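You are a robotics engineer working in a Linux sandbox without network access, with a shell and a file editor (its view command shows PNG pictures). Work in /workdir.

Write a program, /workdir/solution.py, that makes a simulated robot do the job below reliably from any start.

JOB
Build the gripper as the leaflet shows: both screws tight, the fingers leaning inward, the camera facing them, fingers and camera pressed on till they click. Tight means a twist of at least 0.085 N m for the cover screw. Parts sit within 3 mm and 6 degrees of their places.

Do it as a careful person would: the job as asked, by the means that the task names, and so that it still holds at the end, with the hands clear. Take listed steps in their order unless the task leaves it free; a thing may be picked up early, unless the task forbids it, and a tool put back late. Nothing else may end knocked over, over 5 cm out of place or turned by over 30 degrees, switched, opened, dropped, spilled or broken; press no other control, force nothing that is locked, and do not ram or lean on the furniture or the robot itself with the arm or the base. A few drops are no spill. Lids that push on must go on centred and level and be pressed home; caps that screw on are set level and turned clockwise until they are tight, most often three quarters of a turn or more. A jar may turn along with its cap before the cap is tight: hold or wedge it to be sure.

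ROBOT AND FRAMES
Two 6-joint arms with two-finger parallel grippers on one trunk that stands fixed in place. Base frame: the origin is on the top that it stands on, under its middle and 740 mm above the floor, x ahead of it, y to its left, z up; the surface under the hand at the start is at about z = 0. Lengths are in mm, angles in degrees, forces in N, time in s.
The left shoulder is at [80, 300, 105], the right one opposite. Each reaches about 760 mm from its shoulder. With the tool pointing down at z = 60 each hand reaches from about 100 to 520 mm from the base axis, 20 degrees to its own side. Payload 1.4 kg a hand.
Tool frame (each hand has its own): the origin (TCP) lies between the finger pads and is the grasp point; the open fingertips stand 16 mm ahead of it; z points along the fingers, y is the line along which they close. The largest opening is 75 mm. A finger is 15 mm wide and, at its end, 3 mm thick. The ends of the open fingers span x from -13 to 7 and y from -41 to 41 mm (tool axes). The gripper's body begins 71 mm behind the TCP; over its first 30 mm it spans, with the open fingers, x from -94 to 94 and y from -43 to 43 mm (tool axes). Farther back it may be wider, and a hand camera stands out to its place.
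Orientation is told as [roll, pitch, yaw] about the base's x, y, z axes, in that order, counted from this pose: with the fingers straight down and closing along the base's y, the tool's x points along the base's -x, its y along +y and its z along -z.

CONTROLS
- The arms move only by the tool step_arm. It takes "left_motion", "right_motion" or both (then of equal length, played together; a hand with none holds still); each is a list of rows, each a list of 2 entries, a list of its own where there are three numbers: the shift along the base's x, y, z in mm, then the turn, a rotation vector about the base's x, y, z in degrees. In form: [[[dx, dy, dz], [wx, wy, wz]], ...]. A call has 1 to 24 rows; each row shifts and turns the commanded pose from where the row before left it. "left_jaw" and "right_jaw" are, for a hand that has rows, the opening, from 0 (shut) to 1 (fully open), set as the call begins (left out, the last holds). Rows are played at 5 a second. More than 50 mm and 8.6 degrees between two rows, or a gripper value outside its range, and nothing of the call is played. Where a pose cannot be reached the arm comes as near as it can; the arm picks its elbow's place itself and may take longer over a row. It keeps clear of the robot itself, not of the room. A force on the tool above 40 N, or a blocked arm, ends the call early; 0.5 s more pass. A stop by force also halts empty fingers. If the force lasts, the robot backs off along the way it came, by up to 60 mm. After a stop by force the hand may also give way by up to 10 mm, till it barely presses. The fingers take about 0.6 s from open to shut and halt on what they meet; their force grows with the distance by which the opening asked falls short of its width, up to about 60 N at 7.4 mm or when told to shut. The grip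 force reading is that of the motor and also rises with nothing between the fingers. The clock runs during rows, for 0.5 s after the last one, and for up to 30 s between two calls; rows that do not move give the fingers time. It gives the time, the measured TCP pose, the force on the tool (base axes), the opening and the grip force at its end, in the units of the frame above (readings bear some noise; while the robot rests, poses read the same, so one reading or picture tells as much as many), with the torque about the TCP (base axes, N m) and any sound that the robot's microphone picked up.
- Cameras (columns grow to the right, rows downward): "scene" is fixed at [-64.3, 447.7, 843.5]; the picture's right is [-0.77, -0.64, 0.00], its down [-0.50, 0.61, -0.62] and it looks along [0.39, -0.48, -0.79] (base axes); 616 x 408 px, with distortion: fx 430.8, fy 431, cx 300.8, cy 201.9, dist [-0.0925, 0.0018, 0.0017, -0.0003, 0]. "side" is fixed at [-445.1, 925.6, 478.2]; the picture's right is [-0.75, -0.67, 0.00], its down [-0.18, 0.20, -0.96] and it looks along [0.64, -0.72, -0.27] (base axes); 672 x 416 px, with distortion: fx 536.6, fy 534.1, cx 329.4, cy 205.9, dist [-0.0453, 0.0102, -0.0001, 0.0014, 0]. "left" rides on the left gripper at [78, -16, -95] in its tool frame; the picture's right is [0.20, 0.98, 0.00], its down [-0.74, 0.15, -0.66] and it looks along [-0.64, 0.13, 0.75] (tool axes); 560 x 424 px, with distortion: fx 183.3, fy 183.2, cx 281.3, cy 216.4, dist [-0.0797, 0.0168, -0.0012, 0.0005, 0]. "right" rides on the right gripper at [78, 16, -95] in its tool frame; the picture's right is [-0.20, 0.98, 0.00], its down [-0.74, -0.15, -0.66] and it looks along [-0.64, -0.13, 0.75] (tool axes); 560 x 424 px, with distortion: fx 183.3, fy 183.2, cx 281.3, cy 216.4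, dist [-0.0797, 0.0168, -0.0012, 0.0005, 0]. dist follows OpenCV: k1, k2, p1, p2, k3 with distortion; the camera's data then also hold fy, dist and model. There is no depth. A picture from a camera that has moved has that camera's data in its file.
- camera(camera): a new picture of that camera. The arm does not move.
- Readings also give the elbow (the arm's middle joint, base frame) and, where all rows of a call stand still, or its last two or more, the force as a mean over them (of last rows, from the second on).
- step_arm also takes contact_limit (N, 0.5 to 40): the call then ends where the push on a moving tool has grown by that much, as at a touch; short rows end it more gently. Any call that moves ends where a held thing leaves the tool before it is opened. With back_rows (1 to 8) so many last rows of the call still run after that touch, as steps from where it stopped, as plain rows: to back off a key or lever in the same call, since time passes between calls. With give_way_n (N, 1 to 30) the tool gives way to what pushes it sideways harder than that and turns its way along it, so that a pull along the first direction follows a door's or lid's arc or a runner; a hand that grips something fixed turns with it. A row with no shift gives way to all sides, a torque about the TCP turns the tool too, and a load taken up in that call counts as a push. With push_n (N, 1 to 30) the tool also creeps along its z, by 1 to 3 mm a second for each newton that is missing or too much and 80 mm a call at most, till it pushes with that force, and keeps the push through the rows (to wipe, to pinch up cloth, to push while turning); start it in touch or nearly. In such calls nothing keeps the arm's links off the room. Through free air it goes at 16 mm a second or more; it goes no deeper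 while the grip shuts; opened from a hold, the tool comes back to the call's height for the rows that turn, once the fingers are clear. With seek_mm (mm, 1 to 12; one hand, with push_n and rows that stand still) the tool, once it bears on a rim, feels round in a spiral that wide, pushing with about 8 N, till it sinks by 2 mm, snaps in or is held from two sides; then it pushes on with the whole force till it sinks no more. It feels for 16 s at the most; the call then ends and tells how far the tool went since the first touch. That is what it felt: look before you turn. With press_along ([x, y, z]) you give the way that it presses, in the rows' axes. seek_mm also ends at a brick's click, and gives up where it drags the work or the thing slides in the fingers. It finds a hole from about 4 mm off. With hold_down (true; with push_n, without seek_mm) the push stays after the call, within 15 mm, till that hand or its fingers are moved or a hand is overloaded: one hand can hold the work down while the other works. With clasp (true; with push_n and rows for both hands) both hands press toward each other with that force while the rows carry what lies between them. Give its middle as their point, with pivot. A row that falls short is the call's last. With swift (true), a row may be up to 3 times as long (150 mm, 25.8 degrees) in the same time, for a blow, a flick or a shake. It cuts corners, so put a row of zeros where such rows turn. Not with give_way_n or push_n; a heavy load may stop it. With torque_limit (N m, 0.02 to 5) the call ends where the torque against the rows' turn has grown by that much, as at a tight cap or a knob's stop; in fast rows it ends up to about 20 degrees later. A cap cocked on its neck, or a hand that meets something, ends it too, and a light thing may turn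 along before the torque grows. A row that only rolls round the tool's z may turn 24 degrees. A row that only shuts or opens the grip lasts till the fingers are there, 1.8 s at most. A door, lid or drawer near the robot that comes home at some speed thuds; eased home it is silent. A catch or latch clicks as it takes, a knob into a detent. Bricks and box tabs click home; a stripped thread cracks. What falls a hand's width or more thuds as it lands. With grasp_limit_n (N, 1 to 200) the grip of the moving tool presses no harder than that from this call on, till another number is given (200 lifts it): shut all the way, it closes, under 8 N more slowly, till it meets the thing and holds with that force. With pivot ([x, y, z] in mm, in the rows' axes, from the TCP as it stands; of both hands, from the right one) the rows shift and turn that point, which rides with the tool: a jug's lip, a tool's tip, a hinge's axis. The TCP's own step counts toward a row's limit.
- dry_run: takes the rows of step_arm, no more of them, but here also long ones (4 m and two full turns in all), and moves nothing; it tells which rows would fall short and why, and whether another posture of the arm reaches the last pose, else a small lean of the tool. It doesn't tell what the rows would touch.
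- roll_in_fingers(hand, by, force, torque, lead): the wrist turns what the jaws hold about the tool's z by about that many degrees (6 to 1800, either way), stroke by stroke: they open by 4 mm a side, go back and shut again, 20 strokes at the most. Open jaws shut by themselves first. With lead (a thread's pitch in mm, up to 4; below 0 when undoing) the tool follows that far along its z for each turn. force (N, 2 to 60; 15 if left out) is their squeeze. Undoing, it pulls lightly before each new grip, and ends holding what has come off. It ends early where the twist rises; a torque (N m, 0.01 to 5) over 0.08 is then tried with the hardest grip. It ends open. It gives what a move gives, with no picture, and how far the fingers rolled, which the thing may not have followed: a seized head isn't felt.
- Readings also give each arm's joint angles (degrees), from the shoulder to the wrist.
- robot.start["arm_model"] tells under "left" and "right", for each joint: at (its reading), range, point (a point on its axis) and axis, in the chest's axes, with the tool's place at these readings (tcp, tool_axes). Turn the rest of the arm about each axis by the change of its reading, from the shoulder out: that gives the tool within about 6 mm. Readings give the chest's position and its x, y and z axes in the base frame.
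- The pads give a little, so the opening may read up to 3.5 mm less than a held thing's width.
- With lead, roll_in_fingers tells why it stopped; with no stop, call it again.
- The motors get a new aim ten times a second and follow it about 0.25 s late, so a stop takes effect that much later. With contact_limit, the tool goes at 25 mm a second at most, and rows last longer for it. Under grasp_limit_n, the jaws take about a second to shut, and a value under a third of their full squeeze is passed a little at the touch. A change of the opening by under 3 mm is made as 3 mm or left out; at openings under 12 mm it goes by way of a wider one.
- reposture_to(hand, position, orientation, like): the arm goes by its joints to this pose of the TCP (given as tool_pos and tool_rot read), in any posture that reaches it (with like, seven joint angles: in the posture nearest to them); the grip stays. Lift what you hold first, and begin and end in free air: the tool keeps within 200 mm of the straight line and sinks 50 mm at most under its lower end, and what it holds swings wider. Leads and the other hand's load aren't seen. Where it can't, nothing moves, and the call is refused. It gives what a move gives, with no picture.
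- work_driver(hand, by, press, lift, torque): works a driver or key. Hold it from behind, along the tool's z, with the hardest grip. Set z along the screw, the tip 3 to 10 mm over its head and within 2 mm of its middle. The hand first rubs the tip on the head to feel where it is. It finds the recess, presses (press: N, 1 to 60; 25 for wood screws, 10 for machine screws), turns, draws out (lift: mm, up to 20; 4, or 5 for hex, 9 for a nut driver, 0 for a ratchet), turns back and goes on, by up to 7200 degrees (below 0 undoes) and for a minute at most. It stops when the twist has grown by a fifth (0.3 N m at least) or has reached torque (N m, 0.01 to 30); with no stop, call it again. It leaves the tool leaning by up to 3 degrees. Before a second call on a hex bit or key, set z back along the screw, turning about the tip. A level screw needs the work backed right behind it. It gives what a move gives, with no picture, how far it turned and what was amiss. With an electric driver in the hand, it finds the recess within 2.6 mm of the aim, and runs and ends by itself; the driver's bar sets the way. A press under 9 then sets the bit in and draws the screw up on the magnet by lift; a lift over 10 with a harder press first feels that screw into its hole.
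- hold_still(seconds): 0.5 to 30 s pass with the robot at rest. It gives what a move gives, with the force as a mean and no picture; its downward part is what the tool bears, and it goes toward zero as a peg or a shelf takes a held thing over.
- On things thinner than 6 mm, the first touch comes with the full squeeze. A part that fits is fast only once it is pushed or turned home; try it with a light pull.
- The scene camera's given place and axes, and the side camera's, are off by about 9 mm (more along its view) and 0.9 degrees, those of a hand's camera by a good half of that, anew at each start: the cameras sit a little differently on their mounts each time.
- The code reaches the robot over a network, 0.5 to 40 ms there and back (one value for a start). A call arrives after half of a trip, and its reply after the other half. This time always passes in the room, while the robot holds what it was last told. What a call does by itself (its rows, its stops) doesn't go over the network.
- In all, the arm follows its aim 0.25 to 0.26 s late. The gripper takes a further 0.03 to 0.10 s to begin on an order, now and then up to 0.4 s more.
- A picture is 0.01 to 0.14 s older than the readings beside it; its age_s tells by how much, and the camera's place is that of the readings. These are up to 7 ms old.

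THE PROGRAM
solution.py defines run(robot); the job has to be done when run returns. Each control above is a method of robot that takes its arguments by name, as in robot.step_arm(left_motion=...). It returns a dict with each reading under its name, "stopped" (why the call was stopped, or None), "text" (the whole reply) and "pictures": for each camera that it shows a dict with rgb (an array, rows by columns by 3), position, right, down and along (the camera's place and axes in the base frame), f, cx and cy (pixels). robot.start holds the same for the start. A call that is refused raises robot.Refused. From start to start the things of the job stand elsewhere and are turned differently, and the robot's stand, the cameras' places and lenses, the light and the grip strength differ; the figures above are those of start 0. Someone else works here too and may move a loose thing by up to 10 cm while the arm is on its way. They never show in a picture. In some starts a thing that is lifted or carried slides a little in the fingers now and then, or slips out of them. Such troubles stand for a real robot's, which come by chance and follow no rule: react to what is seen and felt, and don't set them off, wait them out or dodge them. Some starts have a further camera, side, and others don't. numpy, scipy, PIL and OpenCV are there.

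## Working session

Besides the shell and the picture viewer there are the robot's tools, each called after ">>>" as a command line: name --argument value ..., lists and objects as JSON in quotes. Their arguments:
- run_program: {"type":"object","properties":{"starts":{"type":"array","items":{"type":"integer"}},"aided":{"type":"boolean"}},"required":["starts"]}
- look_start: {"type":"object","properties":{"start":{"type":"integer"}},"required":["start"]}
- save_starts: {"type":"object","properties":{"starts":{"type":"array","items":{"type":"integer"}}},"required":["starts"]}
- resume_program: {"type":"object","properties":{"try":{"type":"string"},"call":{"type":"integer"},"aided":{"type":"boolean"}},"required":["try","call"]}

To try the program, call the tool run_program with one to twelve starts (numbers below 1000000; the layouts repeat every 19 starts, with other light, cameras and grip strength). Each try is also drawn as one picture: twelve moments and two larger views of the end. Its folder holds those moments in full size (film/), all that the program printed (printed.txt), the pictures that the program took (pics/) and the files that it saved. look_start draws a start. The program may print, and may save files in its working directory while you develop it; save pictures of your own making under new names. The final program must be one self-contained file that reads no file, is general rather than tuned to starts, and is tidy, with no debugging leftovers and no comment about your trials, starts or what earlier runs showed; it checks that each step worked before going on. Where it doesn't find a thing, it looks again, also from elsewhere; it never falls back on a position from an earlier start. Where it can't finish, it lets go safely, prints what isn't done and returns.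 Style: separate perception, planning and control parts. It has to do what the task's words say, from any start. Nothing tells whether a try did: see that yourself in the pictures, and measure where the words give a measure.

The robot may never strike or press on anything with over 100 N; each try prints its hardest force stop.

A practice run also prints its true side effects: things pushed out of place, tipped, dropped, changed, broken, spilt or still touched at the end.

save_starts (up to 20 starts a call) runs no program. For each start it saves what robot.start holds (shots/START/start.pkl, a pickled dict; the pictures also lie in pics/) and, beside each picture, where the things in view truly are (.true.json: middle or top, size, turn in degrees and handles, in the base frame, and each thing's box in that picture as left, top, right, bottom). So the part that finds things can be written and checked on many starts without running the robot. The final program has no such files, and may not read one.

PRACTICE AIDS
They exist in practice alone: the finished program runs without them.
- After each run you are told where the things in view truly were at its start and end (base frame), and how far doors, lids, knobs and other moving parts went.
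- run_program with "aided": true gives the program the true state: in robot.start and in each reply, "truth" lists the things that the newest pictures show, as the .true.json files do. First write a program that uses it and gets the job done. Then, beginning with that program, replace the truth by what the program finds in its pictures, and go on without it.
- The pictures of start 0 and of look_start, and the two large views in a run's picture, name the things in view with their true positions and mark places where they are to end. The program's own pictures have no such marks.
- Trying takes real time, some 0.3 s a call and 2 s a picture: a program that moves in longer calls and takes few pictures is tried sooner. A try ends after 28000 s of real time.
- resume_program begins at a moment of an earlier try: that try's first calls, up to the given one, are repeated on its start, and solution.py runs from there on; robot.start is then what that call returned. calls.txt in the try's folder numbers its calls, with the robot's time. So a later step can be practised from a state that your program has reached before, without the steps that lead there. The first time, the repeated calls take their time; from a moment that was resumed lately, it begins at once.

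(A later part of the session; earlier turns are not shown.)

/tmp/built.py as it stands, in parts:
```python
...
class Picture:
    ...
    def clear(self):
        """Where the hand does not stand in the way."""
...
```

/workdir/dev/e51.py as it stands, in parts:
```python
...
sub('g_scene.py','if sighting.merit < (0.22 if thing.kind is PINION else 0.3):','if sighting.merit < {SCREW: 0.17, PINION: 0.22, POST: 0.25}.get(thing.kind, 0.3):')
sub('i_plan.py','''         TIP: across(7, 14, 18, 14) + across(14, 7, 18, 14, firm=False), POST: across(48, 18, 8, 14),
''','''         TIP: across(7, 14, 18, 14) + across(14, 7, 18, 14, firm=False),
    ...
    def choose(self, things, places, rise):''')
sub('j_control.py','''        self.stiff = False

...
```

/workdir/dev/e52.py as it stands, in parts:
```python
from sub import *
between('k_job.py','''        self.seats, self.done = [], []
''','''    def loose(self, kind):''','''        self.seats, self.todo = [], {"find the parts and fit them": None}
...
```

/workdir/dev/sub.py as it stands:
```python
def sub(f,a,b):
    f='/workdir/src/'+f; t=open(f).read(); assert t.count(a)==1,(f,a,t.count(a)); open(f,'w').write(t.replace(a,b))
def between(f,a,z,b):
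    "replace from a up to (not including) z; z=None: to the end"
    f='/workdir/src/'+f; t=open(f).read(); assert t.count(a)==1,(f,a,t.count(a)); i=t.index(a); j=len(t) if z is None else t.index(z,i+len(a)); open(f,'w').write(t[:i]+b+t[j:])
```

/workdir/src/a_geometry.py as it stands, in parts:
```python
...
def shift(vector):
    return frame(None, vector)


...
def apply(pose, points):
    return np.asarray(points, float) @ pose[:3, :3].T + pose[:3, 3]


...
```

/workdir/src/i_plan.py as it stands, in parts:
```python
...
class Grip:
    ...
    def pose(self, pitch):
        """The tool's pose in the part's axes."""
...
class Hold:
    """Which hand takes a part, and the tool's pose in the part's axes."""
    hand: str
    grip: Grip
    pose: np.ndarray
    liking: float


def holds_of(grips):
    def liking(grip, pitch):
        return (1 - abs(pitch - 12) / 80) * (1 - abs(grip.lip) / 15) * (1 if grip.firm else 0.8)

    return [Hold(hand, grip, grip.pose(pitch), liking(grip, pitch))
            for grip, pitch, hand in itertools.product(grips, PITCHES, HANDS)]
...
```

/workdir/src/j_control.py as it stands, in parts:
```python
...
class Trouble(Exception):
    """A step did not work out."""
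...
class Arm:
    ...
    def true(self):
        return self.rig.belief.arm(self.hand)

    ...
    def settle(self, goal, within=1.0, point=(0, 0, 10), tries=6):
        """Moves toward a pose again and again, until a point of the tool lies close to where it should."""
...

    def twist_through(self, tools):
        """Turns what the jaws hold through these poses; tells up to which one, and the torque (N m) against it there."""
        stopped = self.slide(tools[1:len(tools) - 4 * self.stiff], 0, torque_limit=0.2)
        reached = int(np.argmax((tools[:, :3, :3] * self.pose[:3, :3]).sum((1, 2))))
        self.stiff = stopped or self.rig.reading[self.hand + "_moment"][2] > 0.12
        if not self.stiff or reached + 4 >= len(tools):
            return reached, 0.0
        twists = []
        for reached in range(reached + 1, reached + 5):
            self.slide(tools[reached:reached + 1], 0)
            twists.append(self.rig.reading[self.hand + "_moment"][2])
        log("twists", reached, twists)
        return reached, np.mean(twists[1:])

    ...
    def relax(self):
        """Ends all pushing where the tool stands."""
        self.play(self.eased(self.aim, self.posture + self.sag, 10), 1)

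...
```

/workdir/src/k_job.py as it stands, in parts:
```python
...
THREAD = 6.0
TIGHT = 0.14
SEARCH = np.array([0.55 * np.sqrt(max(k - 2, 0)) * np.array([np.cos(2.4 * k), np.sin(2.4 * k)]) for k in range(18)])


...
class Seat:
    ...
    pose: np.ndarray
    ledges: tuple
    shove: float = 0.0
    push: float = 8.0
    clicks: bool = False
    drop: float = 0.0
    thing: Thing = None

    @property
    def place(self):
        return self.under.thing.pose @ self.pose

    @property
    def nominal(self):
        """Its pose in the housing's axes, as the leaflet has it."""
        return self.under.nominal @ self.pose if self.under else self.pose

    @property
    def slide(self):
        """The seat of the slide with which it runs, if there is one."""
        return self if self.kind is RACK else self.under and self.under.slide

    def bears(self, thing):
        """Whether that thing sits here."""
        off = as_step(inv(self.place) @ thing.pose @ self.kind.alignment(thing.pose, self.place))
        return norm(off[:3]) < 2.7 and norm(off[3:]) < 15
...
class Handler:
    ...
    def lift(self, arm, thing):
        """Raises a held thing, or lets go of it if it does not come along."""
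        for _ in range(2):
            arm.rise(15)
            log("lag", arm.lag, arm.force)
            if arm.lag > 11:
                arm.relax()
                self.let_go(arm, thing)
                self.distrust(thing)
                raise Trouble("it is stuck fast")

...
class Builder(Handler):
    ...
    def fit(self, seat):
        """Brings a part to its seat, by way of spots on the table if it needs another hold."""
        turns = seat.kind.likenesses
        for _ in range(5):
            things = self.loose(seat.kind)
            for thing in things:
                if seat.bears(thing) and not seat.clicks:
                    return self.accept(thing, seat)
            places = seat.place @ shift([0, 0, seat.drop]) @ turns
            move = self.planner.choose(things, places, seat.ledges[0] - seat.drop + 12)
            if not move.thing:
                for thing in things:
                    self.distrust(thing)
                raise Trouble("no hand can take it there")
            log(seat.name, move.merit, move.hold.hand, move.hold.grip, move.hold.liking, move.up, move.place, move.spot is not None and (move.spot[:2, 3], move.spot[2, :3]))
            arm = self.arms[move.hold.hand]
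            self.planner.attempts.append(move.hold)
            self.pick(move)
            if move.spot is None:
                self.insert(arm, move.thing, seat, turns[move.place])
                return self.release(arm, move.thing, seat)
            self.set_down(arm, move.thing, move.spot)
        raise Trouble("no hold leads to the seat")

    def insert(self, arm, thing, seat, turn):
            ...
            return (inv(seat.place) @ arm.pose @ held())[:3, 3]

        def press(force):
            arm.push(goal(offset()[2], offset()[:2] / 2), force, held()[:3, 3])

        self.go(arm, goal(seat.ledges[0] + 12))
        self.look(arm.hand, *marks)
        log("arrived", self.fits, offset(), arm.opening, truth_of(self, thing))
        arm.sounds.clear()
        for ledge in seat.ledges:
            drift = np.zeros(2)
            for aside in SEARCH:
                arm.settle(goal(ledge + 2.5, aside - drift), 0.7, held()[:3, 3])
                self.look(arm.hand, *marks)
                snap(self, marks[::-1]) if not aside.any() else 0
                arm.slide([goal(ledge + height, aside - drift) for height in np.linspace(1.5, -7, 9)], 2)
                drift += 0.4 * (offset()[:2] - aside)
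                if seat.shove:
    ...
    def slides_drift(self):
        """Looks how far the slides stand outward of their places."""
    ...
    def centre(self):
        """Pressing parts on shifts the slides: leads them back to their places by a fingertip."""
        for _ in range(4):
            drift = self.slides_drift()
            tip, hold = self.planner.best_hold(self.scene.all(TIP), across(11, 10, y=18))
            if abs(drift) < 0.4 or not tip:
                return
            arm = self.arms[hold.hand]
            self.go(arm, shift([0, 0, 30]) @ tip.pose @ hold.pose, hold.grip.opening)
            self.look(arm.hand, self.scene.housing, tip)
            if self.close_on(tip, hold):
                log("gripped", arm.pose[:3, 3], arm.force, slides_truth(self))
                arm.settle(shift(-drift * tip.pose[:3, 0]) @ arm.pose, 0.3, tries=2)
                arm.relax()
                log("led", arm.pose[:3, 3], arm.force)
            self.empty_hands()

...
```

View /tmp/a.png

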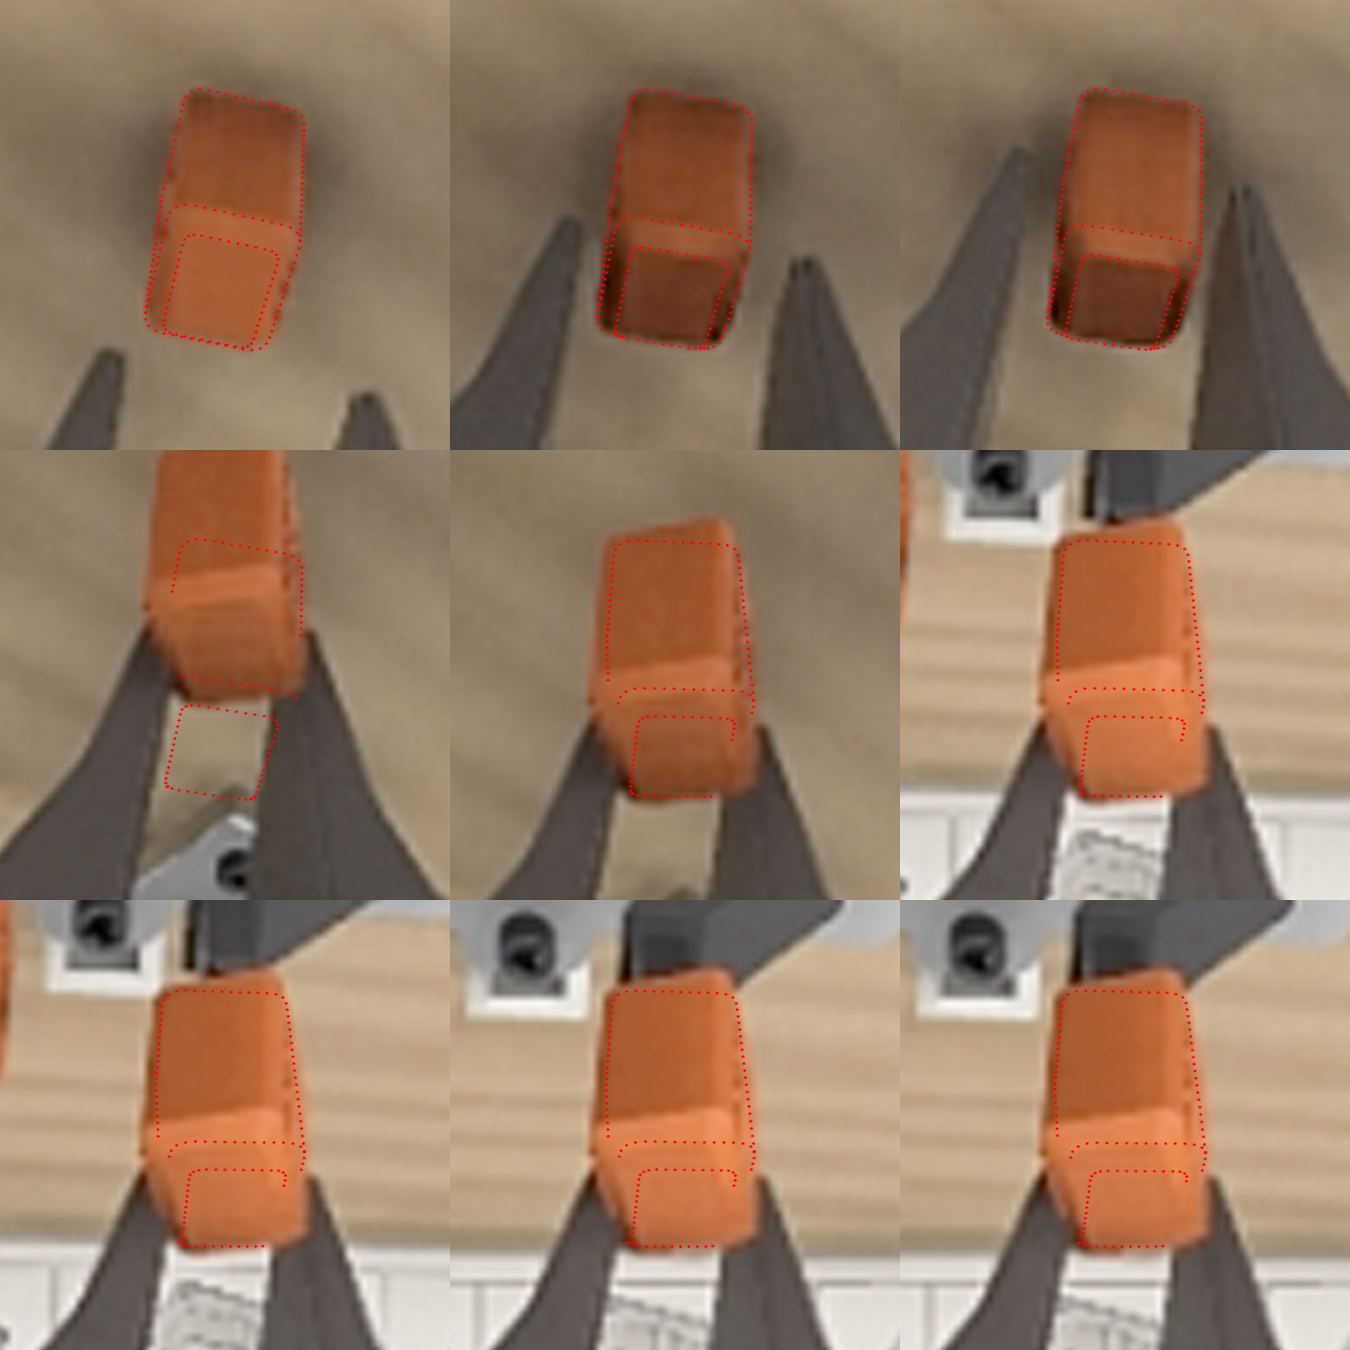

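```bash
cd /workdir; for f in runs/04[023]_start*/log.txt; do awk -v f=$(basename $(dirname $f)) '/^SLID/{s=$0; getline; print f, last, "|", s, "|", substr($0,1,125)} /^(motor|pinion|first|second|cover|camera)/{last=$1" "$2}' $f; done | cut -c1-235
```

```text
040_start15 first fingertip | SLID 0.97 1.28 [-2.82 -0.11 2.39 0.37 1.85 -0.63] | lifted [1.64 -0.37 -0.45 -0.67 1.75 0.42] (0.83) 16.30 T[-1.9 -0.9 0.5 y-0 t0/2]
040_start15 second fingertip | SLID 1.17 1.35 [1.68 -0.28 0.72 -2.21 -10.13 -0.28] | lifted [-1.50 -0.39 -0.34 -1.28 9.71 0.69] (0.89) 16.30 T[-0.6 1.3 0.8 y-1 t0/10]
040_start15 second fingertip | SLID 1.12 1.27 [0.05 -0.28 -3.26 2.79 9.95 -1.29] | tried (0.85,0.72,0.82) [-0.00 0.00] [0.83 1.83 11.21] [-1.03 0.25 11.06]
040_start3 first screw | SLID 1.02 1.19 [2.24 -0.06 -1.87 -0.10 -0.99 -0.14] | lifted [0.88 0.42 1.12 0.49 -0.72 0.54] (0.74) 8.40 T[-0.4 -1.7 -0.5 y0 t0/1]
040_start3 first screw | SLID 0.96 1.15 [0.06 0.24 -4.74 3.17 14.87 -1.55] | tried (0.93,0.70) [0.00 0.00] [-0.04 0.94 6.80] [1.43 -0.62 4.72]
040_start3 first screw | SLID 0.88 1.09 [1.99 -0.07 -0.08 -0.70 -10.80 0.35] | tried (0.91,0.64) [0.33 0.44] [0.91 1.16 7.49] [0.89 -0.05 4.93]
040_start3 first screw | SLID 0.93 1.17 [-0.27 -0.13 -2.43 0.88 12.45 -0.86] | tried (0.92,0.72) [-0.77 -0.14] [-1.00 -0.17 7.49] [0.50 -0.20 4.41]
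040_start3 first screw | SLID 0.97 1.17 [3.42 -0.06 -0.81 -0.39 -13.25 0.91] | tried (0.92,0.73) [-0.29 1.06] [0.01 2.70 6.99] [-0.57 0.32 4.19]
042_start4 motor 0.71 | SLID 1.15 1.34 [-1.87 0.23 2.57 -1.77 -2.00 -0.54] | lifted [0.92 0.73 -0.72 1.37 -2.01 0.60] (0.89) 23.10 T[-0.8 -1.5 -0.4 y-1 t0/2]
042_start4 first finger | SLID 0.83 1.12 [-0.68 0.11 1.06 0.10 -2.82 0.47] | arrived (None,0.67,0.71) [-0.73 3.15 20.44] 21.30 T[-0.2 -0.6 0.0 y0 t2/2]
042_start6 motor 0.71 | SLID 1.11 1.27 [-1.58 0.43 2.00 -0.88 -1.60 -0.66] | lifted [0.63 0.45 0.39 0.62 -1.68 0.69] (0.82) 23.00 T[-0.9 -1.5 -0.8 y-1 t0/2]
042_start6 second screw | SLID 0.91 1.29 [2.46 -0.07 0.02 -0.13 -10.59 0.07] | lifted [0.01 -0.08 -0.27 -0.70 -0.04 0.10] (0.80) 8.40 T[-1.1 -0.7 -0.3 y0 t0/1]
042_start7 second screw | SLID 0.97 1.12 [-0.74 0.03 -0.69 0.31 0.90 2.22] | lifted [0.08 0.00 0.07 -0.43 -0.19 -0.59] (0.65) 8.40 T[-2.1 0.5 -0.6 y0 t78/78]
042_start7 first finger | SLID 1.00 1.17 [-0.49 0.15 0.53 -0.04 -1.24 -0.30] | lifted [1.19 0.02 -0.61 -0.16 -1.13 0.20] (0.72) 21.10 T[-0.9 0.2 0.7 y-1 t0/1]
042_start7 first finger | SLID 0.98 1.21 [0.06 0.09 1.00 -0.00 -2.44 -0.03] | arrived (0.92,0.78,0.75) [-0.13 0.08 22.42] 21.10 T[-1.0 0.1 -0.2 y-0 t1/2]
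042_start8 first screw | SLID 1.03 1.21 [-1.63 -0.08 -2.68 1.01 15.58 0.25] | tried (0.91,0.74) [0.00 0.00] [-0.58 0.42 5.52] [1.21 -0.58 5.08]
042_start8 first screw | SLID 0.93 1.20 [2.09 -0.07 -0.11 0.15 -8.32 -0.26] | tried (0.86,0.79) [-0.00 0.00] [0.63 0.27 0.02] [1.43 -1.38 2.44]
043_start13 pinion 0.68 | SLID 0.85 1.08 [-2.98 -0.25 4.25 -0.37 -0.39 -0.25] | lifted [-2.66 0.58 -1.47 0.07 0.41 -0.18] (0.77) 25.80 T[-1.2 -2.0 -2.0 y0 t1/1]
043_start13 second fingertip | SLID 0.84 1.33 [0.84 -0.14 0.09 0.22 7.30 1.26] | arrived (None,0.86,0.87) [-8.04 3.97 17.71] 12.50 T[0.5 0.0 0.2 y1 t8/9]
043_start7 second screw | SLID 0.60 1.27 [-1.74 -0.05 -4.00 -0.56 -1.44 1.18] | lifted [1.15 0.04 0.00 0.37 -1.50 -1.01] (0.82) 8.70 T[-1.3 0.7 0.4 y0 t1/2]
043_start7 first finger | SLID 1.01 1.19 [-0.21 0.11 0.74 -0.29 -1.15 -0.72] | lifted [1.71 0.08 0.10 -0.02 -1.23 0.70] (0.74) 21.40 T[0.3 1.3 0.5 y-0 t0/1]
043_start7 camera 0.31 | SLID 0.76 1.37 [0.72 -0.04 1.64 -0.00 0.03 -0.39] | set down [0.85 -0.60 -0.18 0.09 -0.17 -0.00] [0.17 0.70 2.98]
043_start7 camera 0.78 | SLID 0.88 1.22 [0.23 -0.16 1.82 0.30 1.97 0.27] | arrived (None,0.60,0.77) [0.24 -1.60 19.95] 40.90 T[-0.5 1.4 -0.9 y0 t0/2]
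043_start8 second screw | SLID 0.88 1.26 [-1.96 -0.23 -0.97 -1.60 7.51 5.71] | lifted [-1.72 1.30 1.01 2.88 6.19 -2.16] (0.80) 8.50 T[1.4 -2.4 -0.9 y0 t4/7]
043_start8 second screw | SLID 0.97 1.18 [1.84 -0.86 -1.14 -4.80 -2.92 -5.50] | tried (0.71,0.54) [-0.29 1.06] [-1.25 1.07 6.44] [0.36 1.64 2.00]
043_start8 first finger | SLID 0.83 1.11 [-1.22 0.01 2.34 -0.50 4.58 -0.37] | arrived (0.90,0.93,0.66) [0.44 -2.99 22.34] 21.30 T[0.8 -0.8 -0.2 y-1 t5/5]
043_start8 first finger | SLID 0.98 1.14 [-0.24 0.05 1.71 -0.37 1.02 -0.31] | set down [0.42 0.95 -1.95 0.18 -0.16 -0.33] [-0.17 -0.14 3.51]
043_start8 second fingertip | SLID 0.70 1.17 [5.51 0.43 4.60 8.33 3.70 -4.55] | lifted [-2.35 4.67 -11.66 2.88 6.19 4.68] (0.71) 12.40 T[-7.0 -5.4 9.9 y17 t2/7]
043_start8 second fingertip | SLID 1.19 1.35 [-0.15 -0.25 0.06 1.01 1.53 0.90] | arrived (0.94,0.82,0.90) [-4.87 2.91 25.91] 16.30 T[1.2 -0.0 1.8 y1 t0/1]
043_start8 camera 0.35 | SLID 0.56 1.27 [0.10 0.20 4.68 1.83 3.02 0.46] | set down [0.41 -0.20 1.23 -0.10 0.16 -0.05] [0.35 1.97 5.86]
043_start8 camera 0.90 | SLID 0.74 1.29 [0.51 0.01 6.20 -0.30 1.39 0.28] | lifted [-0.06 -0.56 -5.26 -1.44 0.41 -0.06] (0.83) 41.00 T[0.2 -0.7 -0.2 y0 t1/1]
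```

```bash
cd /workdir; grep -h "^arrived" runs/04[023]_start*/log.txt | wc -l; grep -h "^arrived" runs/04[023]_start*/log.txt | grep "None)" ; grep -h "^lifted" runs/04[023]_start*/log.txt | grep "None"; grep -h "^tried" runs/04[023]_start*/log.txt | grep "None)"; grep -h "^lifted" runs/04[023]_start*/log.txt | tr -d '[]' | awk '{print sqrt($2*$2+$3*$3+$4*$4)}' | sort -n | tail -5 | tr '\n' ' '; echo; for s in 7 8 13 14; do grep -h "^pushed\|^relaxed\|^first fin\|^second fin" runs/043_start$s/log.txt | sed -n '/first finger /,$p' | cut -c1-80 | head -14; echo; done
```

```text
125
arrived (0.89,0.78,None) [0.22 0.02 21.70] 21.20 T[0.4 -1.7 -0.7 y-1 t1/1]
arrived (0.89,0.91,None) [-2.28 -0.02 18.94] 25.80 T[0.4 -1.2 -1.9 y1 t0/0]
arrived (0.86,0.72,None) [0.53 1.11 24.16] 21.50 T[-0.3 -0.0 -0.1 y0 t1/0]
arrived (0.88,0.63,None) [-0.17 -2.78 23.72] 21.50 T[-0.4 -1.2 -0.5 y-0 t0/1]
lifted [-0.74 0.00 0.64 -0.00 0.12 -0.00] (None) 7.00 T[-1.4 -0.0 -1.0 y-0 t0/0]
lifted [-0.54 -0.32 0.65 -0.01 0.01 0.00] (None) 7.10 T[-1.3 0.1 -0.2 y30 t1/0]
tried (0.84,0.86,None) [0.00 -0.00] [-0.76 0.08 11.41] [1.37 -0.64 4.49]
tried (None,0.96,None) [0.80 -0.51] [2.13 0.13 12.66] [1.28 -0.85 4.36]
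tried (0.95,None) [0.00 0.00] [0.06 -0.01 0.39] [2.43 -1.31 1.38]
tried (0.86,0.71,None) [0.00 0.00] [0.44 0.60 4.88] [1.55 1.05 0.58]
tried (0.89,0.61,None) [0.00 0.00] [-0.39 -0.25 10.49] [1.32 -0.97 4.62]
tried (0.88,0.79,None) [-0.00 0.00] [0.20 -0.23 6.32] [0.18 -0.03 -0.06]
tried (None,None) [0.00 0.00] [0.34 0.23 14.18] [1.77 1.81 0.78]
2.84712 3.09401 3.56015 5.29007 12.7784 
first finger 0.36 left G(180,w22.1,lip0) 0.97 [0.00 -0.00 1.00] None ([236.06 3.
first finger 0.90 left G(0,w22.1,lip0) 0.90 [-0.00 -0.00 1.00] 0 False
pushed 21.25 [-0.97 -1.47 -3.74] [0.77 -1.29 17.12] (snap)
relaxed [-0.00 -0.49 -0.34] [1.10 -1.40 1.60]
second finger 0.90 left G(180,w22.1,lip0) 0.90 [0.00 -0.00 1.00] 0 False
pushed 21.25 [1.01 2.07 -3.12] [-1.40 0.41 15.62] (snap)
relaxed [0.33 0.64 -0.15] [0.10 -0.70 3.10]
first fingertip 0.78 right G(0,w18,lip0) 0.78 [-0.00 -0.00 1.00] 1 False
pushed 20.00 [3.90 -0.04 -3.80] [-0.52 -0.42 20.28] ()
relaxed [0.68 0.48 0.10] [1.20 1.00 3.00]
second fingertip 0.78 right G(0,w18,lip0) 0.78 [-0.00 0.00 1.00] 0 False
pushed 20.00 [-5.50 1.02 -5.18] [-0.45 0.04 20.06] ()
relaxed [-1.70 -0.64 -0.28] [0.10 -0.50 0.20]
pushed 8.00 [1.59 0.21 -1.51] [-0.50 -0.74 6.78] ()

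first finger 0.38 left G(180,w22.1,lip0) 0.88 [0.00 -0.00 1.00] 0 False
first finger 0.97 left G(0,w22.1,lip0) 0.97 [0.00 -0.00 1.00] 0 False
pushed 21.25 [0.47 -0.70 -3.09] [-0.82 0.19 16.12] (snap)
relaxed [-0.05 -0.29 -0.06] [-0.60 0.30 1.00]
second finger 0.16 right G(-90,w6,lip0) 0.40 [0.00 0.00 1.00] None ([230.00 7.00
second finger 0.97 left G(180,w22.1,lip0) 0.97 [0.00 -0.00 1.00] 0 False
pushed 21.25 [-0.70 0.87 -2.79] [-0.18 -0.33 15.58] (snap)
relaxed [0.22 -0.42 -0.26] [-1.90 1.00 0.30]
first fingertip 0.97 left G(-90,w14,lip0) 0.97 [-0.00 -0.00 1.00] 1 False
pushed 20.00 [0.27 -0.02 -3.70] [-0.21 0.93 18.50] ()
relaxed [0.01 -0.31 -0.35] [-0.50 0.90 -0.10]
second fingertip 0.31 left G(90,w14,lip0) 0.78 [-0.00 -0.00 1.00] None ([270.00 
second fingertip 0.97 left G(-90,w14,lip0) 0.97 [-0.00 0.00 1.00] 0 False
pushed 20.00 [-2.97 2.87 2.26] [-0.27 -0.21 18.72] ()

first finger 0.97 left G(0,w22.1,lip0) 0.97 [0.00 -0.00 1.00] 0 False
pushed 21.25 [-0.03 -0.09 -2.94] [0.82 -0.72 17.25] (snap)
relaxed [-1.24 0.74 0.38] [-0.10 0.60 1.30]
second finger 0.78 right G(0,w22.1,lip0) 0.78 [0.00 -0.00 1.00] 0 False
pushed 21.25 [-1.78 1.03 -5.10] [-0.05 0.22 16.44] (snap)
relaxed [0.17 -0.72 -0.10] [0.40 -0.90 -1.00]
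first fingertip 0.90 left G(0,w18,lip0) 0.90 [-0.00 0.00 1.00] 0 False
pushed 20.00 [-0.07 -0.72 -4.21] [0.51 0.07 19.56] ()
relaxed [0.42 -0.02 -0.61] [0.20 0.00 2.20]
second fingertip 0.68 right G(-90,w14,lip0) 0.68 [-0.00 0.00 1.00] 0 False
pushed 20.00 [-1.58 4.85 -7.13] [-0.24 -0.38 19.73] ()
relaxed [0.44 1.14 -0.05] [0.60 0.50 0.90]
pushed 8.00 [0.12 -0.61 -0.98] [-0.27 0.02 7.10] ()
relaxed [0.92 -0.14 1.07] [1.20 0.50 0.40]

first finger 0.97 right G(180,w22.1,lip0) 0.97 [0.00 -0.00 1.00] 0 False
pushed 21.25 [0.24 0.18 -4.07] [-1.18 -0.81 14.84] (snap)
relaxed [0.72 1.51 -1.03] [0.30 0.10 1.40]
second finger 0.97 left G(180,w22.1,lip0) 0.97 [0.00 0.00 1.00] 0 False
pushed 21.25 [0.52 0.85 -2.41] [-1.06 1.03 15.90] (snap)
relaxed [0.30 -0.03 0.12] [0.60 -0.80 1.90]
first fingertip 0.90 right G(180,w18,lip0) 0.90 [-0.00 -0.00 1.00] 0 False
pushed 20.00 [2.34 -1.51 -5.35] [-0.08 -0.67 19.21] ()
relaxed [2.93 1.10 -0.80] [2.50 2.10 2.90]
second fingertip 0.90 left G(-90,w14,lip0) 0.90 [0.00 0.00 1.00] 0 False
pushed 20.00 [0.24 3.00 -2.27] [-0.53 0.10 18.96] ()
relaxed [-0.91 1.43 0.70] [0.40 0.30 0.30]
pushed 8.00 [-0.29 -1.22 -1.85] [-0.34 -0.41 7.61] ()
relaxed [-0.13 -0.12 0.24] [1.10 0.50 1.90]
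```

```bash
cd /workdir/dev; cat > e53.py <<'E'
from sub import *
sub('j_control.py','''    @property
    def lag(self):
        """How far the tool trails its aim."""
        return norm((self.true.pose(self.aim - self.sag) - self.pose)[:3, 3])

    @property
    def force(self):
        reading = self.rig.reading
        return np.array(reading.get(self.hand + "_mean force", reading[self.hand + "_contact_force"]))
''','''    @property
    def force(self):
        reading = self.rig.reading
        return np.array(reading.get(self.hand + "_mean force", reading[self.hand + "_contact_force"]))

    @property
    def held_back(self):
        """Whether the tool trails far behind its aim and strains toward it."""
        return norm((self.true.pose(self.aim - self.sag) - self.pose)[:3, 3]) > 10 and norm(self.force) > 8
''')
sub('j_control.py','''    def twist_through(self, tools):''','''    def creep(self, way, distance):
        """Moves a short distance that way against a light resistance, bit by bit."""
        start = self.pose
        for lead in np.arange(0, 4, 0.3):
            self.slide([shift((distance + lead) * way) @ start])
            log("creep", lead, (self.pose - start)[:3, 3], self.force)
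            if (self.pose - start)[:3, 3] @ way > distance - 0.15:
                break
        self.relax()

    def twist_through(self, tools):''')
sub('k_job.py','''            log("lag", arm.lag, arm.force)
            if arm.lag > 11:''','''            if arm.held_back:''')
sub('k_job.py','''                arm.settle(shift(-drift * tip.pose[:3, 0]) @ arm.pose, 0.3, tries=2)
                arm.relax()
''','''                arm.creep(-np.sign(drift) * tip.pose[:3, 0], abs(drift) + LOST_MOTION)
''')
sub('k_job.py','''        for _ in range(4):
            drift = self.slides_drift()''','''        for _ in range(5):
            drift = self.slides_drift()''')
sub('k_job.py','''TIGHT = 0.14
''','''TIGHT = 0.14
LOST_MOTION = 0.5
''')
sub('k_job.py','''        arm.sounds.clear()
''','''        if self.move.hold.slip(thing.pose) > 8:
            raise Trouble("it has slid too far in the fingers")
        arm.sounds.clear()
''')
sub('i_plan.py','''    liking: float

''','''    liking: float

    def slip(self, pose):
        """How far the gripped place of a part is from where it was taken, given the part's pose in the tool's axes."""
        place = self.grip.base[:3, 3]
        return norm(apply(self.pose @ pose, place) - place)

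''')
E
python e53.py; python -c "from env import *"; grep -n "tries" ../src/*.py
```

```text
../src/j_control.py:165:    def settle(self, goal, within=1.0, point=(0, 0, 10), tries=6):
../src/j_control.py:167:        for _ in range(tries):
../src/k_job.py:347:        raise Hopeless(f"all tries to {name} have failed")
```

>>> run_program --starts '[1,2,9,16]' --aided true

```text
start 1: the program ran to its end; ended at 1526 s after 971 calls; force stops 0; side effects: none; picture: runs/044_start1/film.png
truly, at the start (base frame, mm): gripper motor middle [226.0, 126.0, 19.0], turned -125.0 degrees; drive pinion middle [474.0, -42.0, 5.0], turned -14.0 degrees; toothed slide middle [355.0, 155.0, 14.0], turned 109.0 degrees; toothed slide middle [470.0, 203.0, 14.0], turned -128.0 degrees; slotted cover middle [274.0, 295.0, 8.0], turned -170.0 degrees; fingertip middle [223.0, 34.0, 12.0], turned -145.0 degrees; fingertip middle [430.0, -146.0, 12.0], turned -129.0 degrees; camera post middle [502.0, -229.0, 47.0], turned -91.0 degrees; cover screw middle [508.0, -104.0, 9.0], turned -31.0 degrees; cover screw middle [488.0, 25.0, 9.0], turned -18.0 degrees; gripper finger middle [394.0, -331.0, 30.0], turned 33.0 degrees; gripper finger middle [356.0, -112.0, 30.0], turned 120.0 degrees; wrist camera middle [294.0, -245.0, 17.0], turned 161.0 degrees; t-handle hex key middle [501.0, -276.0, 57.0], turned -91.0 degrees; tool holder middle [502.0, -214.0, 13.0], turned -91.0 degrees; parts bin middle [655.0, 370.0, 63.0], turned -90.0 degrees
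truly, at the end (base frame, mm): gripper motor middle [380.0, 20.0, 43.0], turned 90.0 degrees; drive pinion middle [380.0, 21.0, 57.0], turned -90.0 degrees; toothed slide middle [387.0, 34.0, 66.0], turned 90.0 degrees; toothed slide middle [373.0, 8.0, 66.0], turned -91.0 degrees; slotted cover middle [380.0, 20.0, 71.0], turned 90.0 degrees; fingertip middle [380.0, 4.0, 125.0], turned 89.0 degrees; fingertip middle [379.0, 38.0, 125.0], turned -90.0 degrees; camera post middle [433.0, 20.0, 75.0], turned 90.0 degrees; cover screw middle [348.0, 20.0, 64.0], turned -172.0 degrees; cover screw middle [412.0, 20.0, 64.0], turned -149.0 degrees; gripper finger middle [380.0, 50.0, 98.0], turned 90.0 degrees; gripper finger middle [380.0, -8.0, 98.0], turned -91.0 degrees; wrist camera middle [429.0, 20.0, 124.0], turned -90.0 degrees; t-handle hex key middle [501.0, -276.0, 57.0], turned -91.0 degrees; tool holder middle [502.0, -214.0, 13.0], turned -91.0 degrees; parts bin middle [655.0, 370.0, 63.0], turned -90.0 degrees
Trying to fit the camera post: it does not go in.
drift (0.36,1.65,0.47,1.52,0.48,1.72) ((1.00,1.00,1.00),(3.00))
drift (-0.26,1.49,-0.09,1.34,-0.02,1.61) ((0.50,0.50,0.50),(3.00))
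drift (-1.44,1.32,-1.21,1.13,-1.18,1.42) ((0.00,0.00,0.00),(0.00))
* FINISHED
["== centreslides: call 970, t=1521.4 real 1949 cpu 68 wait {'step_arm': 1684.4, 'camera': 174.6}"]

start 2: the program ran to its end; ended at 1768 s after 958 calls; force stops 2, the hardest at 40 N; side effects: none; picture: runs/044_start2/film.png
truly, at the start (base frame, mm): gripper motor middle [220.0, 38.0, 19.0], turned 108.0 degrees; drive pinion middle [168.0, 183.0, 5.0], turned 70.0 degrees; toothed slide middle [212.0, -194.0, 14.0], turned -164.0 degrees; toothed slide middle [376.0, 89.0, 14.0], turned 102.0 degrees; slotted cover middle [343.0, 227.0, 8.0], turned -91.0 degrees; fingertip middle [221.0, -131.0, 12.0], turned 75.0 degrees; fingertip middle [203.0, -40.0, 12.0], turned -174.0 degrees; camera post middle [451.0, -300.0, 47.0], turned -101.0 degrees; cover screw middle [266.0, 5.0, 9.0], turned 128.0 degrees; cover screw middle [393.0, -35.0, 17.0], turned -143.0 degrees; gripper finger middle [254.0, -375.0, 30.0], turned 6.0 degrees; gripper finger middle [358.0, -214.0, 30.0], turned 37.0 degrees; wrist camera middle [483.0, -80.0, 17.0], turned -74.0 degrees; t-handle hex key middle [442.0, -346.0, 57.0], turned -101.0 degrees; tool holder middle [454.0, -285.0, 13.0], turned -101.0 degrees; parts bin middle [605.0, 270.0, 63.0], turned -90.0 degrees
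truly, at the end (base frame, mm): gripper motor middle [330.0, -80.0, 43.0], turned 90.0 degrees; drive pinion middle [330.0, -81.0, 57.0], turned -2.0 degrees; toothed slide middle [322.0, -94.0, 66.0], turned -90.0 degrees; toothed slide middle [337.0, -68.0, 66.0], turned 89.0 degrees; slotted cover middle [330.0, -80.0, 71.0], turned 90.0 degrees; fingertip middle [329.0, -64.0, 125.0], turned 89.0 degrees; fingertip middle [329.0, -98.0, 125.0], turned 90.0 degrees; camera post middle [383.0, -80.0, 75.0], turned -90.0 degrees; cover screw middle [362.0, -80.0, 64.0], turned -19.0 degrees; cover screw middle [298.0, -80.0, 64.0], turned 121.0 degrees; gripper finger middle [330.0, -110.0, 98.0], turned -90.0 degrees; gripper finger middle [330.0, -52.0, 98.0], turned 90.0 degrees; wrist camera middle [379.0, -80.0, 124.0], turned -90.0 degrees; t-handle hex key middle [442.0, -346.0, 57.0], turned -101.0 degrees; tool holder middle [454.0, -285.0, 13.0], turned -101.0 degrees; parts bin middle [605.0, 430.0, 63.0], turned -88.0 degrees
Trying to fit the first screw: it has fallen off its seat.
Trying to fit the second screw: the right arm fell short: stopped in row 10 (right hand): the force on the tool passed its limit at 40 N (the readings
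Trying to fit the second screw: the right arm fell short: stopped in row 7 (right hand): the force on the tool passed its limit at 40 N (the readings 
drift (0.84,-0.22,0.91,-0.70,0.94,-0.73) ((0.00,0.00,0.00),(-2.00))
* FINISHED
["== centreslides: call 957, t=1762.5 real 2190 cpu 117 wait {'step_arm': 1842.7, 'camera': 209.0}"]

start 9: the program ran to its end; ended at 1500 s after 881 calls; force stops 0; side effects: none; picture: runs/044_start9/film.png
truly, at the start (base frame, mm): gripper motor middle [214.0, -104.0, 19.0], turned 26.0 degrees; drive pinion middle [418.0, 155.0, 5.0], turned -102.0 degrees; toothed slide middle [125.0, 222.0, 14.0], turned -1.0 degrees; toothed slide middle [347.0, 236.0, 14.0], turned 64.0 degrees; slotted cover middle [505.0, 27.0, 8.0], turned -94.0 degrees; fingertip middle [349.0, -97.0, 12.0], turned -123.0 degrees; fingertip middle [383.0, -270.0, 12.0], turned -11.0 degrees; camera post middle [452.0, -229.0, 47.0], turned -91.0 degrees; cover screw middle [546.0, 144.0, 9.0], turned 122.0 degrees; cover screw middle [531.0, -107.0, 9.0], turned -20.0 degrees; gripper finger middle [256.0, -216.0, 30.0], turned 42.0 degrees; gripper finger middle [411.0, -80.0, 30.0], turned -104.0 degrees; wrist camera middle [266.0, 98.0, 17.0], turned 24.0 degrees; t-handle hex key middle [451.0, -276.0, 57.0], turned -91.0 degrees; tool holder middle [453.0, -214.0, 13.0], turned -91.0 degrees; parts bin middle [655.0, 370.0, 63.0], turned -90.0 degrees
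truly, at the end (base frame, mm): gripper motor middle [380.0, 20.0, 43.0], turned -90.0 degrees; drive pinion middle [380.0, 20.0, 57.0], turned -180.0 degrees; toothed slide middle [387.0, 33.0, 66.0], turned 89.0 degrees; toothed slide middle [372.0, 8.0, 66.0], turned -89.0 degrees; slotted cover middle [380.0, 20.0, 71.0], turned -90.0 degrees; fingertip middle [380.0, 4.0, 125.0], turned -90.0 degrees; fingertip middle [379.0, 38.0, 125.0], turned 89.0 degrees; camera post middle [433.0, 20.0, 75.0], turned -90.0 degrees; cover screw middle [348.0, 20.0, 64.0], turned -8.0 degrees; gripper finger middle [380.0, 50.0, 98.0], turned 89.0 degrees; gripper finger middle [380.0, -8.0, 98.0], turned -89.0 degrees; wrist camera middle [429.0, 20.0, 124.0], turned -90.0 degrees; t-handle hex key middle [451.0, -276.0, 57.0], turned -91.0 degrees; tool holder middle [453.0, -214.0, 13.0], turned -91.0 degrees; parts bin middle [655.0, 370.0, 63.0], turned -90.0 degrees; filament spool middle [665.0, -450.0, 31.0], turned -71.0 degrees
Trying to fit the second fingertip: it does not go in.
drift (-0.66,0.45,-0.63,0.48,-0.43,0.62) ((-0.50,0.00,0.00),(0.00))
* FINISHED
["== centreslides: call 880, t=1495.5 real 2155 cpu 69 wait {'step_arm': 1881.3, 'camera': 181.5}"]

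start 16: the program ran to its end; ended at 1401 s after 832 calls; force stops 0; side effects: none; picture: runs/044_start16/film.png
truly, at the start (base frame, mm): gripper motor middle [262.0, -124.0, 19.0], turned 96.0 degrees; drive pinion middle [168.0, 127.0, 5.0], turned 101.0 degrees; toothed slide middle [287.0, 114.0, 14.0], turned 110.0 degrees; toothed slide middle [317.0, 223.0, 14.0], turned -38.0 degrees; slotted cover middle [490.0, 97.0, 8.0], turned 83.0 degrees; fingertip middle [507.0, 4.0, 12.0], turned -36.0 degrees; fingertip middle [275.0, 42.0, 12.0], turned -22.0 degrees; camera post middle [460.0, -240.0, 47.0], turned -79.0 degrees; cover screw middle [239.0, -230.0, 9.0], turned 71.0 degrees; cover screw middle [254.0, -204.0, 9.0], turned -145.0 degrees; gripper finger middle [378.0, 137.0, 30.0], turned 171.0 degrees; gripper finger middle [460.0, -441.0, 30.0], turned 150.0 degrees; wrist camera middle [506.0, -93.0, 17.0], turned 33.0 degrees; t-handle hex key middle [469.0, -286.0, 57.0], turned -79.0 degrees; tool holder middle [457.0, -225.0, 13.0], turned -79.0 degrees; parts bin middle [655.0, 320.0, 63.0], turned -90.0 degrees
truly, at the end (base frame, mm): gripper motor middle [380.0, -30.0, 43.0], turned 90.0 degrees; drive pinion middle [380.0, -30.0, 57.0], turned 3.0 degrees; toothed slide middle [387.0, -15.0, 66.0], turned 90.0 degrees; toothed slide middle [372.0, -43.0, 66.0], turned -90.0 degrees; slotted cover middle [380.0, -30.0, 71.0], turned 90.0 degrees; fingertip middle [379.0, -12.0, 125.0], turned -90.0 degrees; fingertip middle [380.0, -47.0, 125.0], turned 90.0 degrees; camera post middle [433.0, -30.0, 75.0], turned -90.0 degrees; cover screw middle [412.0, -30.0, 64.0], turned -64.0 degrees;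 cover screw middle [348.0, -30.0, 64.0], turned 80.0 degrees; gripper finger middle [380.0, 1.0, 98.0], turned 90.0 degrees; gripper finger middle [380.0, -59.0, 98.0], turned -90.0 degrees; wrist camera middle [429.0, -30.0, 124.0], turned -90.0 degrees; t-handle hex key middle [469.0, -286.0, 57.0], turned -79.0 degrees; tool holder middle [457.0, -225.0, 13.0], turned -79.0 degrees; parts bin middle [655.0, 320.0, 63.0], turned -90.0 degrees
drift (0.59,1.23,0.74,1.60,0.85,1.96) ((1.50,1.50,1.50),(5.00))
drift (0.05,1.36,0.19,1.74,0.22,2.05) ((1.00,1.00,1.00),(5.00))
drift (-0.02,1.46,0.11,1.82,-0.01,2.06) ((1.00,1.00,1.00),(5.00))
drift (-0.12,1.52,0.01,1.88,-0.11,2.10) ((1.00,1.00,1.00),(4.00))
drift (-0.18,1.47,-0.05,1.82,-0.17,1.95) ((1.00,1.00,1.00),(4.00))
* FINISHED
["== centreslides: call 831, t=1396.8 real 1858 cpu 84 wait {'step_arm': 1583.6, 'camera': 170.1}"]
```

```bash
cd /workdir; for s in 1 16; do echo "--- $s"; sed -n '/== camera:/,$p' runs/044_start$s/log.txt | cut -c1-170; done
```

```text
--- 1
== camera: call 902, t=1397.7 real 1818 cpu 63 wait {'step_arm': 1573.3, 'camera': 159.9}
drift (0.36,1.65,0.47,1.52,0.48,1.72) ((1.00,1.00,1.00),(3.00))
gripped [379.25 6.45 141.98] [0.35 0.24 0.55] ((1.00,1.00,1.00),(4.00))
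creep 0.00 [0.82 1.24 -0.00] [1.70 -1.00 0.60]
creep 0.30 [0.62 1.13 -0.01] [1.40 -0.10 1.10]
creep 0.60 [0.62 1.13 -0.01] [0.70 -1.20 1.30]
creep 0.90 [1.02 1.44 0.01] [0.80 -1.00 1.00]
creep 1.20 [0.92 1.34 0.01] [0.10 -0.60 -0.10]
creep 1.50 [0.92 1.34 0.11] [0.00 -0.30 0.80]
creep 1.80 [1.25 2.06 0.11] [1.60 -0.50 0.70]
led [380.19 8.10 142.19] [-0.60 -0.10 -0.50]
drift (-0.26,1.49,-0.09,1.34,-0.02,1.61) ((0.50,0.50,0.50),(3.00))
gripped [379.97 7.70 142.41] [-1.21 0.77 0.13] ((0.50,0.50,0.50),(3.00))
creep 0.00 [0.61 0.61 0.62] [0.00 -0.80 -0.40]
creep 0.30 [0.61 0.61 0.62] [0.40 -0.50 0.30]
creep 0.60 [0.61 0.61 0.62] [0.60 -0.60 -0.30]
creep 0.90 [0.41 0.91 0.59] [-0.40 -0.20 -0.50]
creep 1.20 [0.74 2.13 0.61] [0.30 0.00 0.30]
led [380.71 9.73 143.01] [-1.10 -0.40 1.20]
drift (-1.44,1.32,-1.21,1.13,-1.18,1.42) ((0.00,0.00,0.00),(0.00))
Done: centre the slides.
== centreslides: call 970, t=1521.4 real 1949 cpu 68 wait {'step_arm': 1684.4, 'camera': 174.6}
* FINISHED
--- 16
== camera: call 723, t=1264.8 real 1697 cpu 77 wait {'step_arm': 1458.9, 'camera': 141.1}
drift (0.59,1.23,0.74,1.60,0.85,1.96) ((1.50,1.50,1.50),(5.00))
gripped [380.83 -51.23 141.27] [1.19 0.90 1.14] ((1.50,1.50,1.50),(5.00))
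creep 0.00 [-0.49 1.18 0.38] [-1.00 -0.80 -0.40]
creep 0.30 [-0.49 1.18 0.38] [-0.80 -0.60 0.40]
creep 0.60 [0.01 1.58 0.27] [-1.00 -0.50 -0.50]
creep 0.90 [-0.78 2.17 0.47] [-0.90 0.20 0.40]
led [380.05 -49.36 141.85] [1.20 0.00 0.30]
drift (0.05,1.36,0.19,1.74,0.22,2.05) ((1.00,1.00,1.00),(5.00))
gripped [379.50 -50.16 140.12] [-0.85 -0.35 -0.07] ((1.00,1.00,1.00),(5.00))
creep 0.00 [-0.09 1.38 0.46] [-0.60 -0.60 -0.60]
creep 0.30 [0.01 1.29 0.56] [0.10 -0.80 -0.90]
creep 0.60 [0.01 1.29 0.56] [-0.80 -0.60 -0.40]
creep 0.90 [-0.28 1.68 0.55] [0.10 0.10 0.00]
led [379.60 -49.36 141.01] [-0.20 0.00 -0.60]
drift (-0.02,1.46,0.11,1.82,-0.01,2.06) ((1.00,1.00,1.00),(5.00))
gripped [381.71 -51.84 140.26] [0.78 0.54 0.21] ((1.00,1.00,1.00),(5.00))
creep 0.00 [0.11 1.28 0.01] [-1.30 -1.00 0.30]
creep 0.30 [0.30 0.89 0.30] [0.40 0.50 0.00]
creep 0.60 [0.01 1.48 0.31] [-1.00 -1.00 0.20]
led [381.92 -50.66 140.55] [0.90 0.50 -0.60]
drift (-0.12,1.52,0.01,1.88,-0.11,2.10) ((1.00,1.00,1.00),(4.00))
gripped [380.68 -50.10 140.38] [0.94 0.90 1.10] ((1.00,1.00,1.00),(4.00))
creep 0.00 [-0.49 0.78 -0.21] [-0.10 -1.40 0.10]
creep 0.30 [-0.49 0.78 -0.21] [-0.60 -0.10 0.70]
creep 0.60 [-0.39 0.88 -0.21] [-0.90 -1.60 0.10]
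creep 0.90 [-0.78 1.37 -0.12] [0.20 0.70 -0.10]
led [380.00 -49.12 140.44] [1.70 0.30 1.00]
drift (-0.18,1.47,-0.05,1.82,-0.17,1.95) ((1.00,1.00,1.00),(4.00))
gripped [380.14 -49.09 140.28] [1.01 0.80 0.74] ((1.00,1.00,1.00),(4.00))
creep 0.00 [-0.21 0.98 1.29] [-1.10 -0.90 -0.70]
creep 0.30 [-0.60 1.47 1.29] [0.00 0.30 0.10]
led [379.53 -47.92 141.67] [-0.70 0.30 -0.90]
Done: centre the slides.
== centreslides: call 831, t=1396.8 real 1858 cpu 84 wait {'step_arm': 1583.6, 'camera': 170.1}
* FINISHED
```

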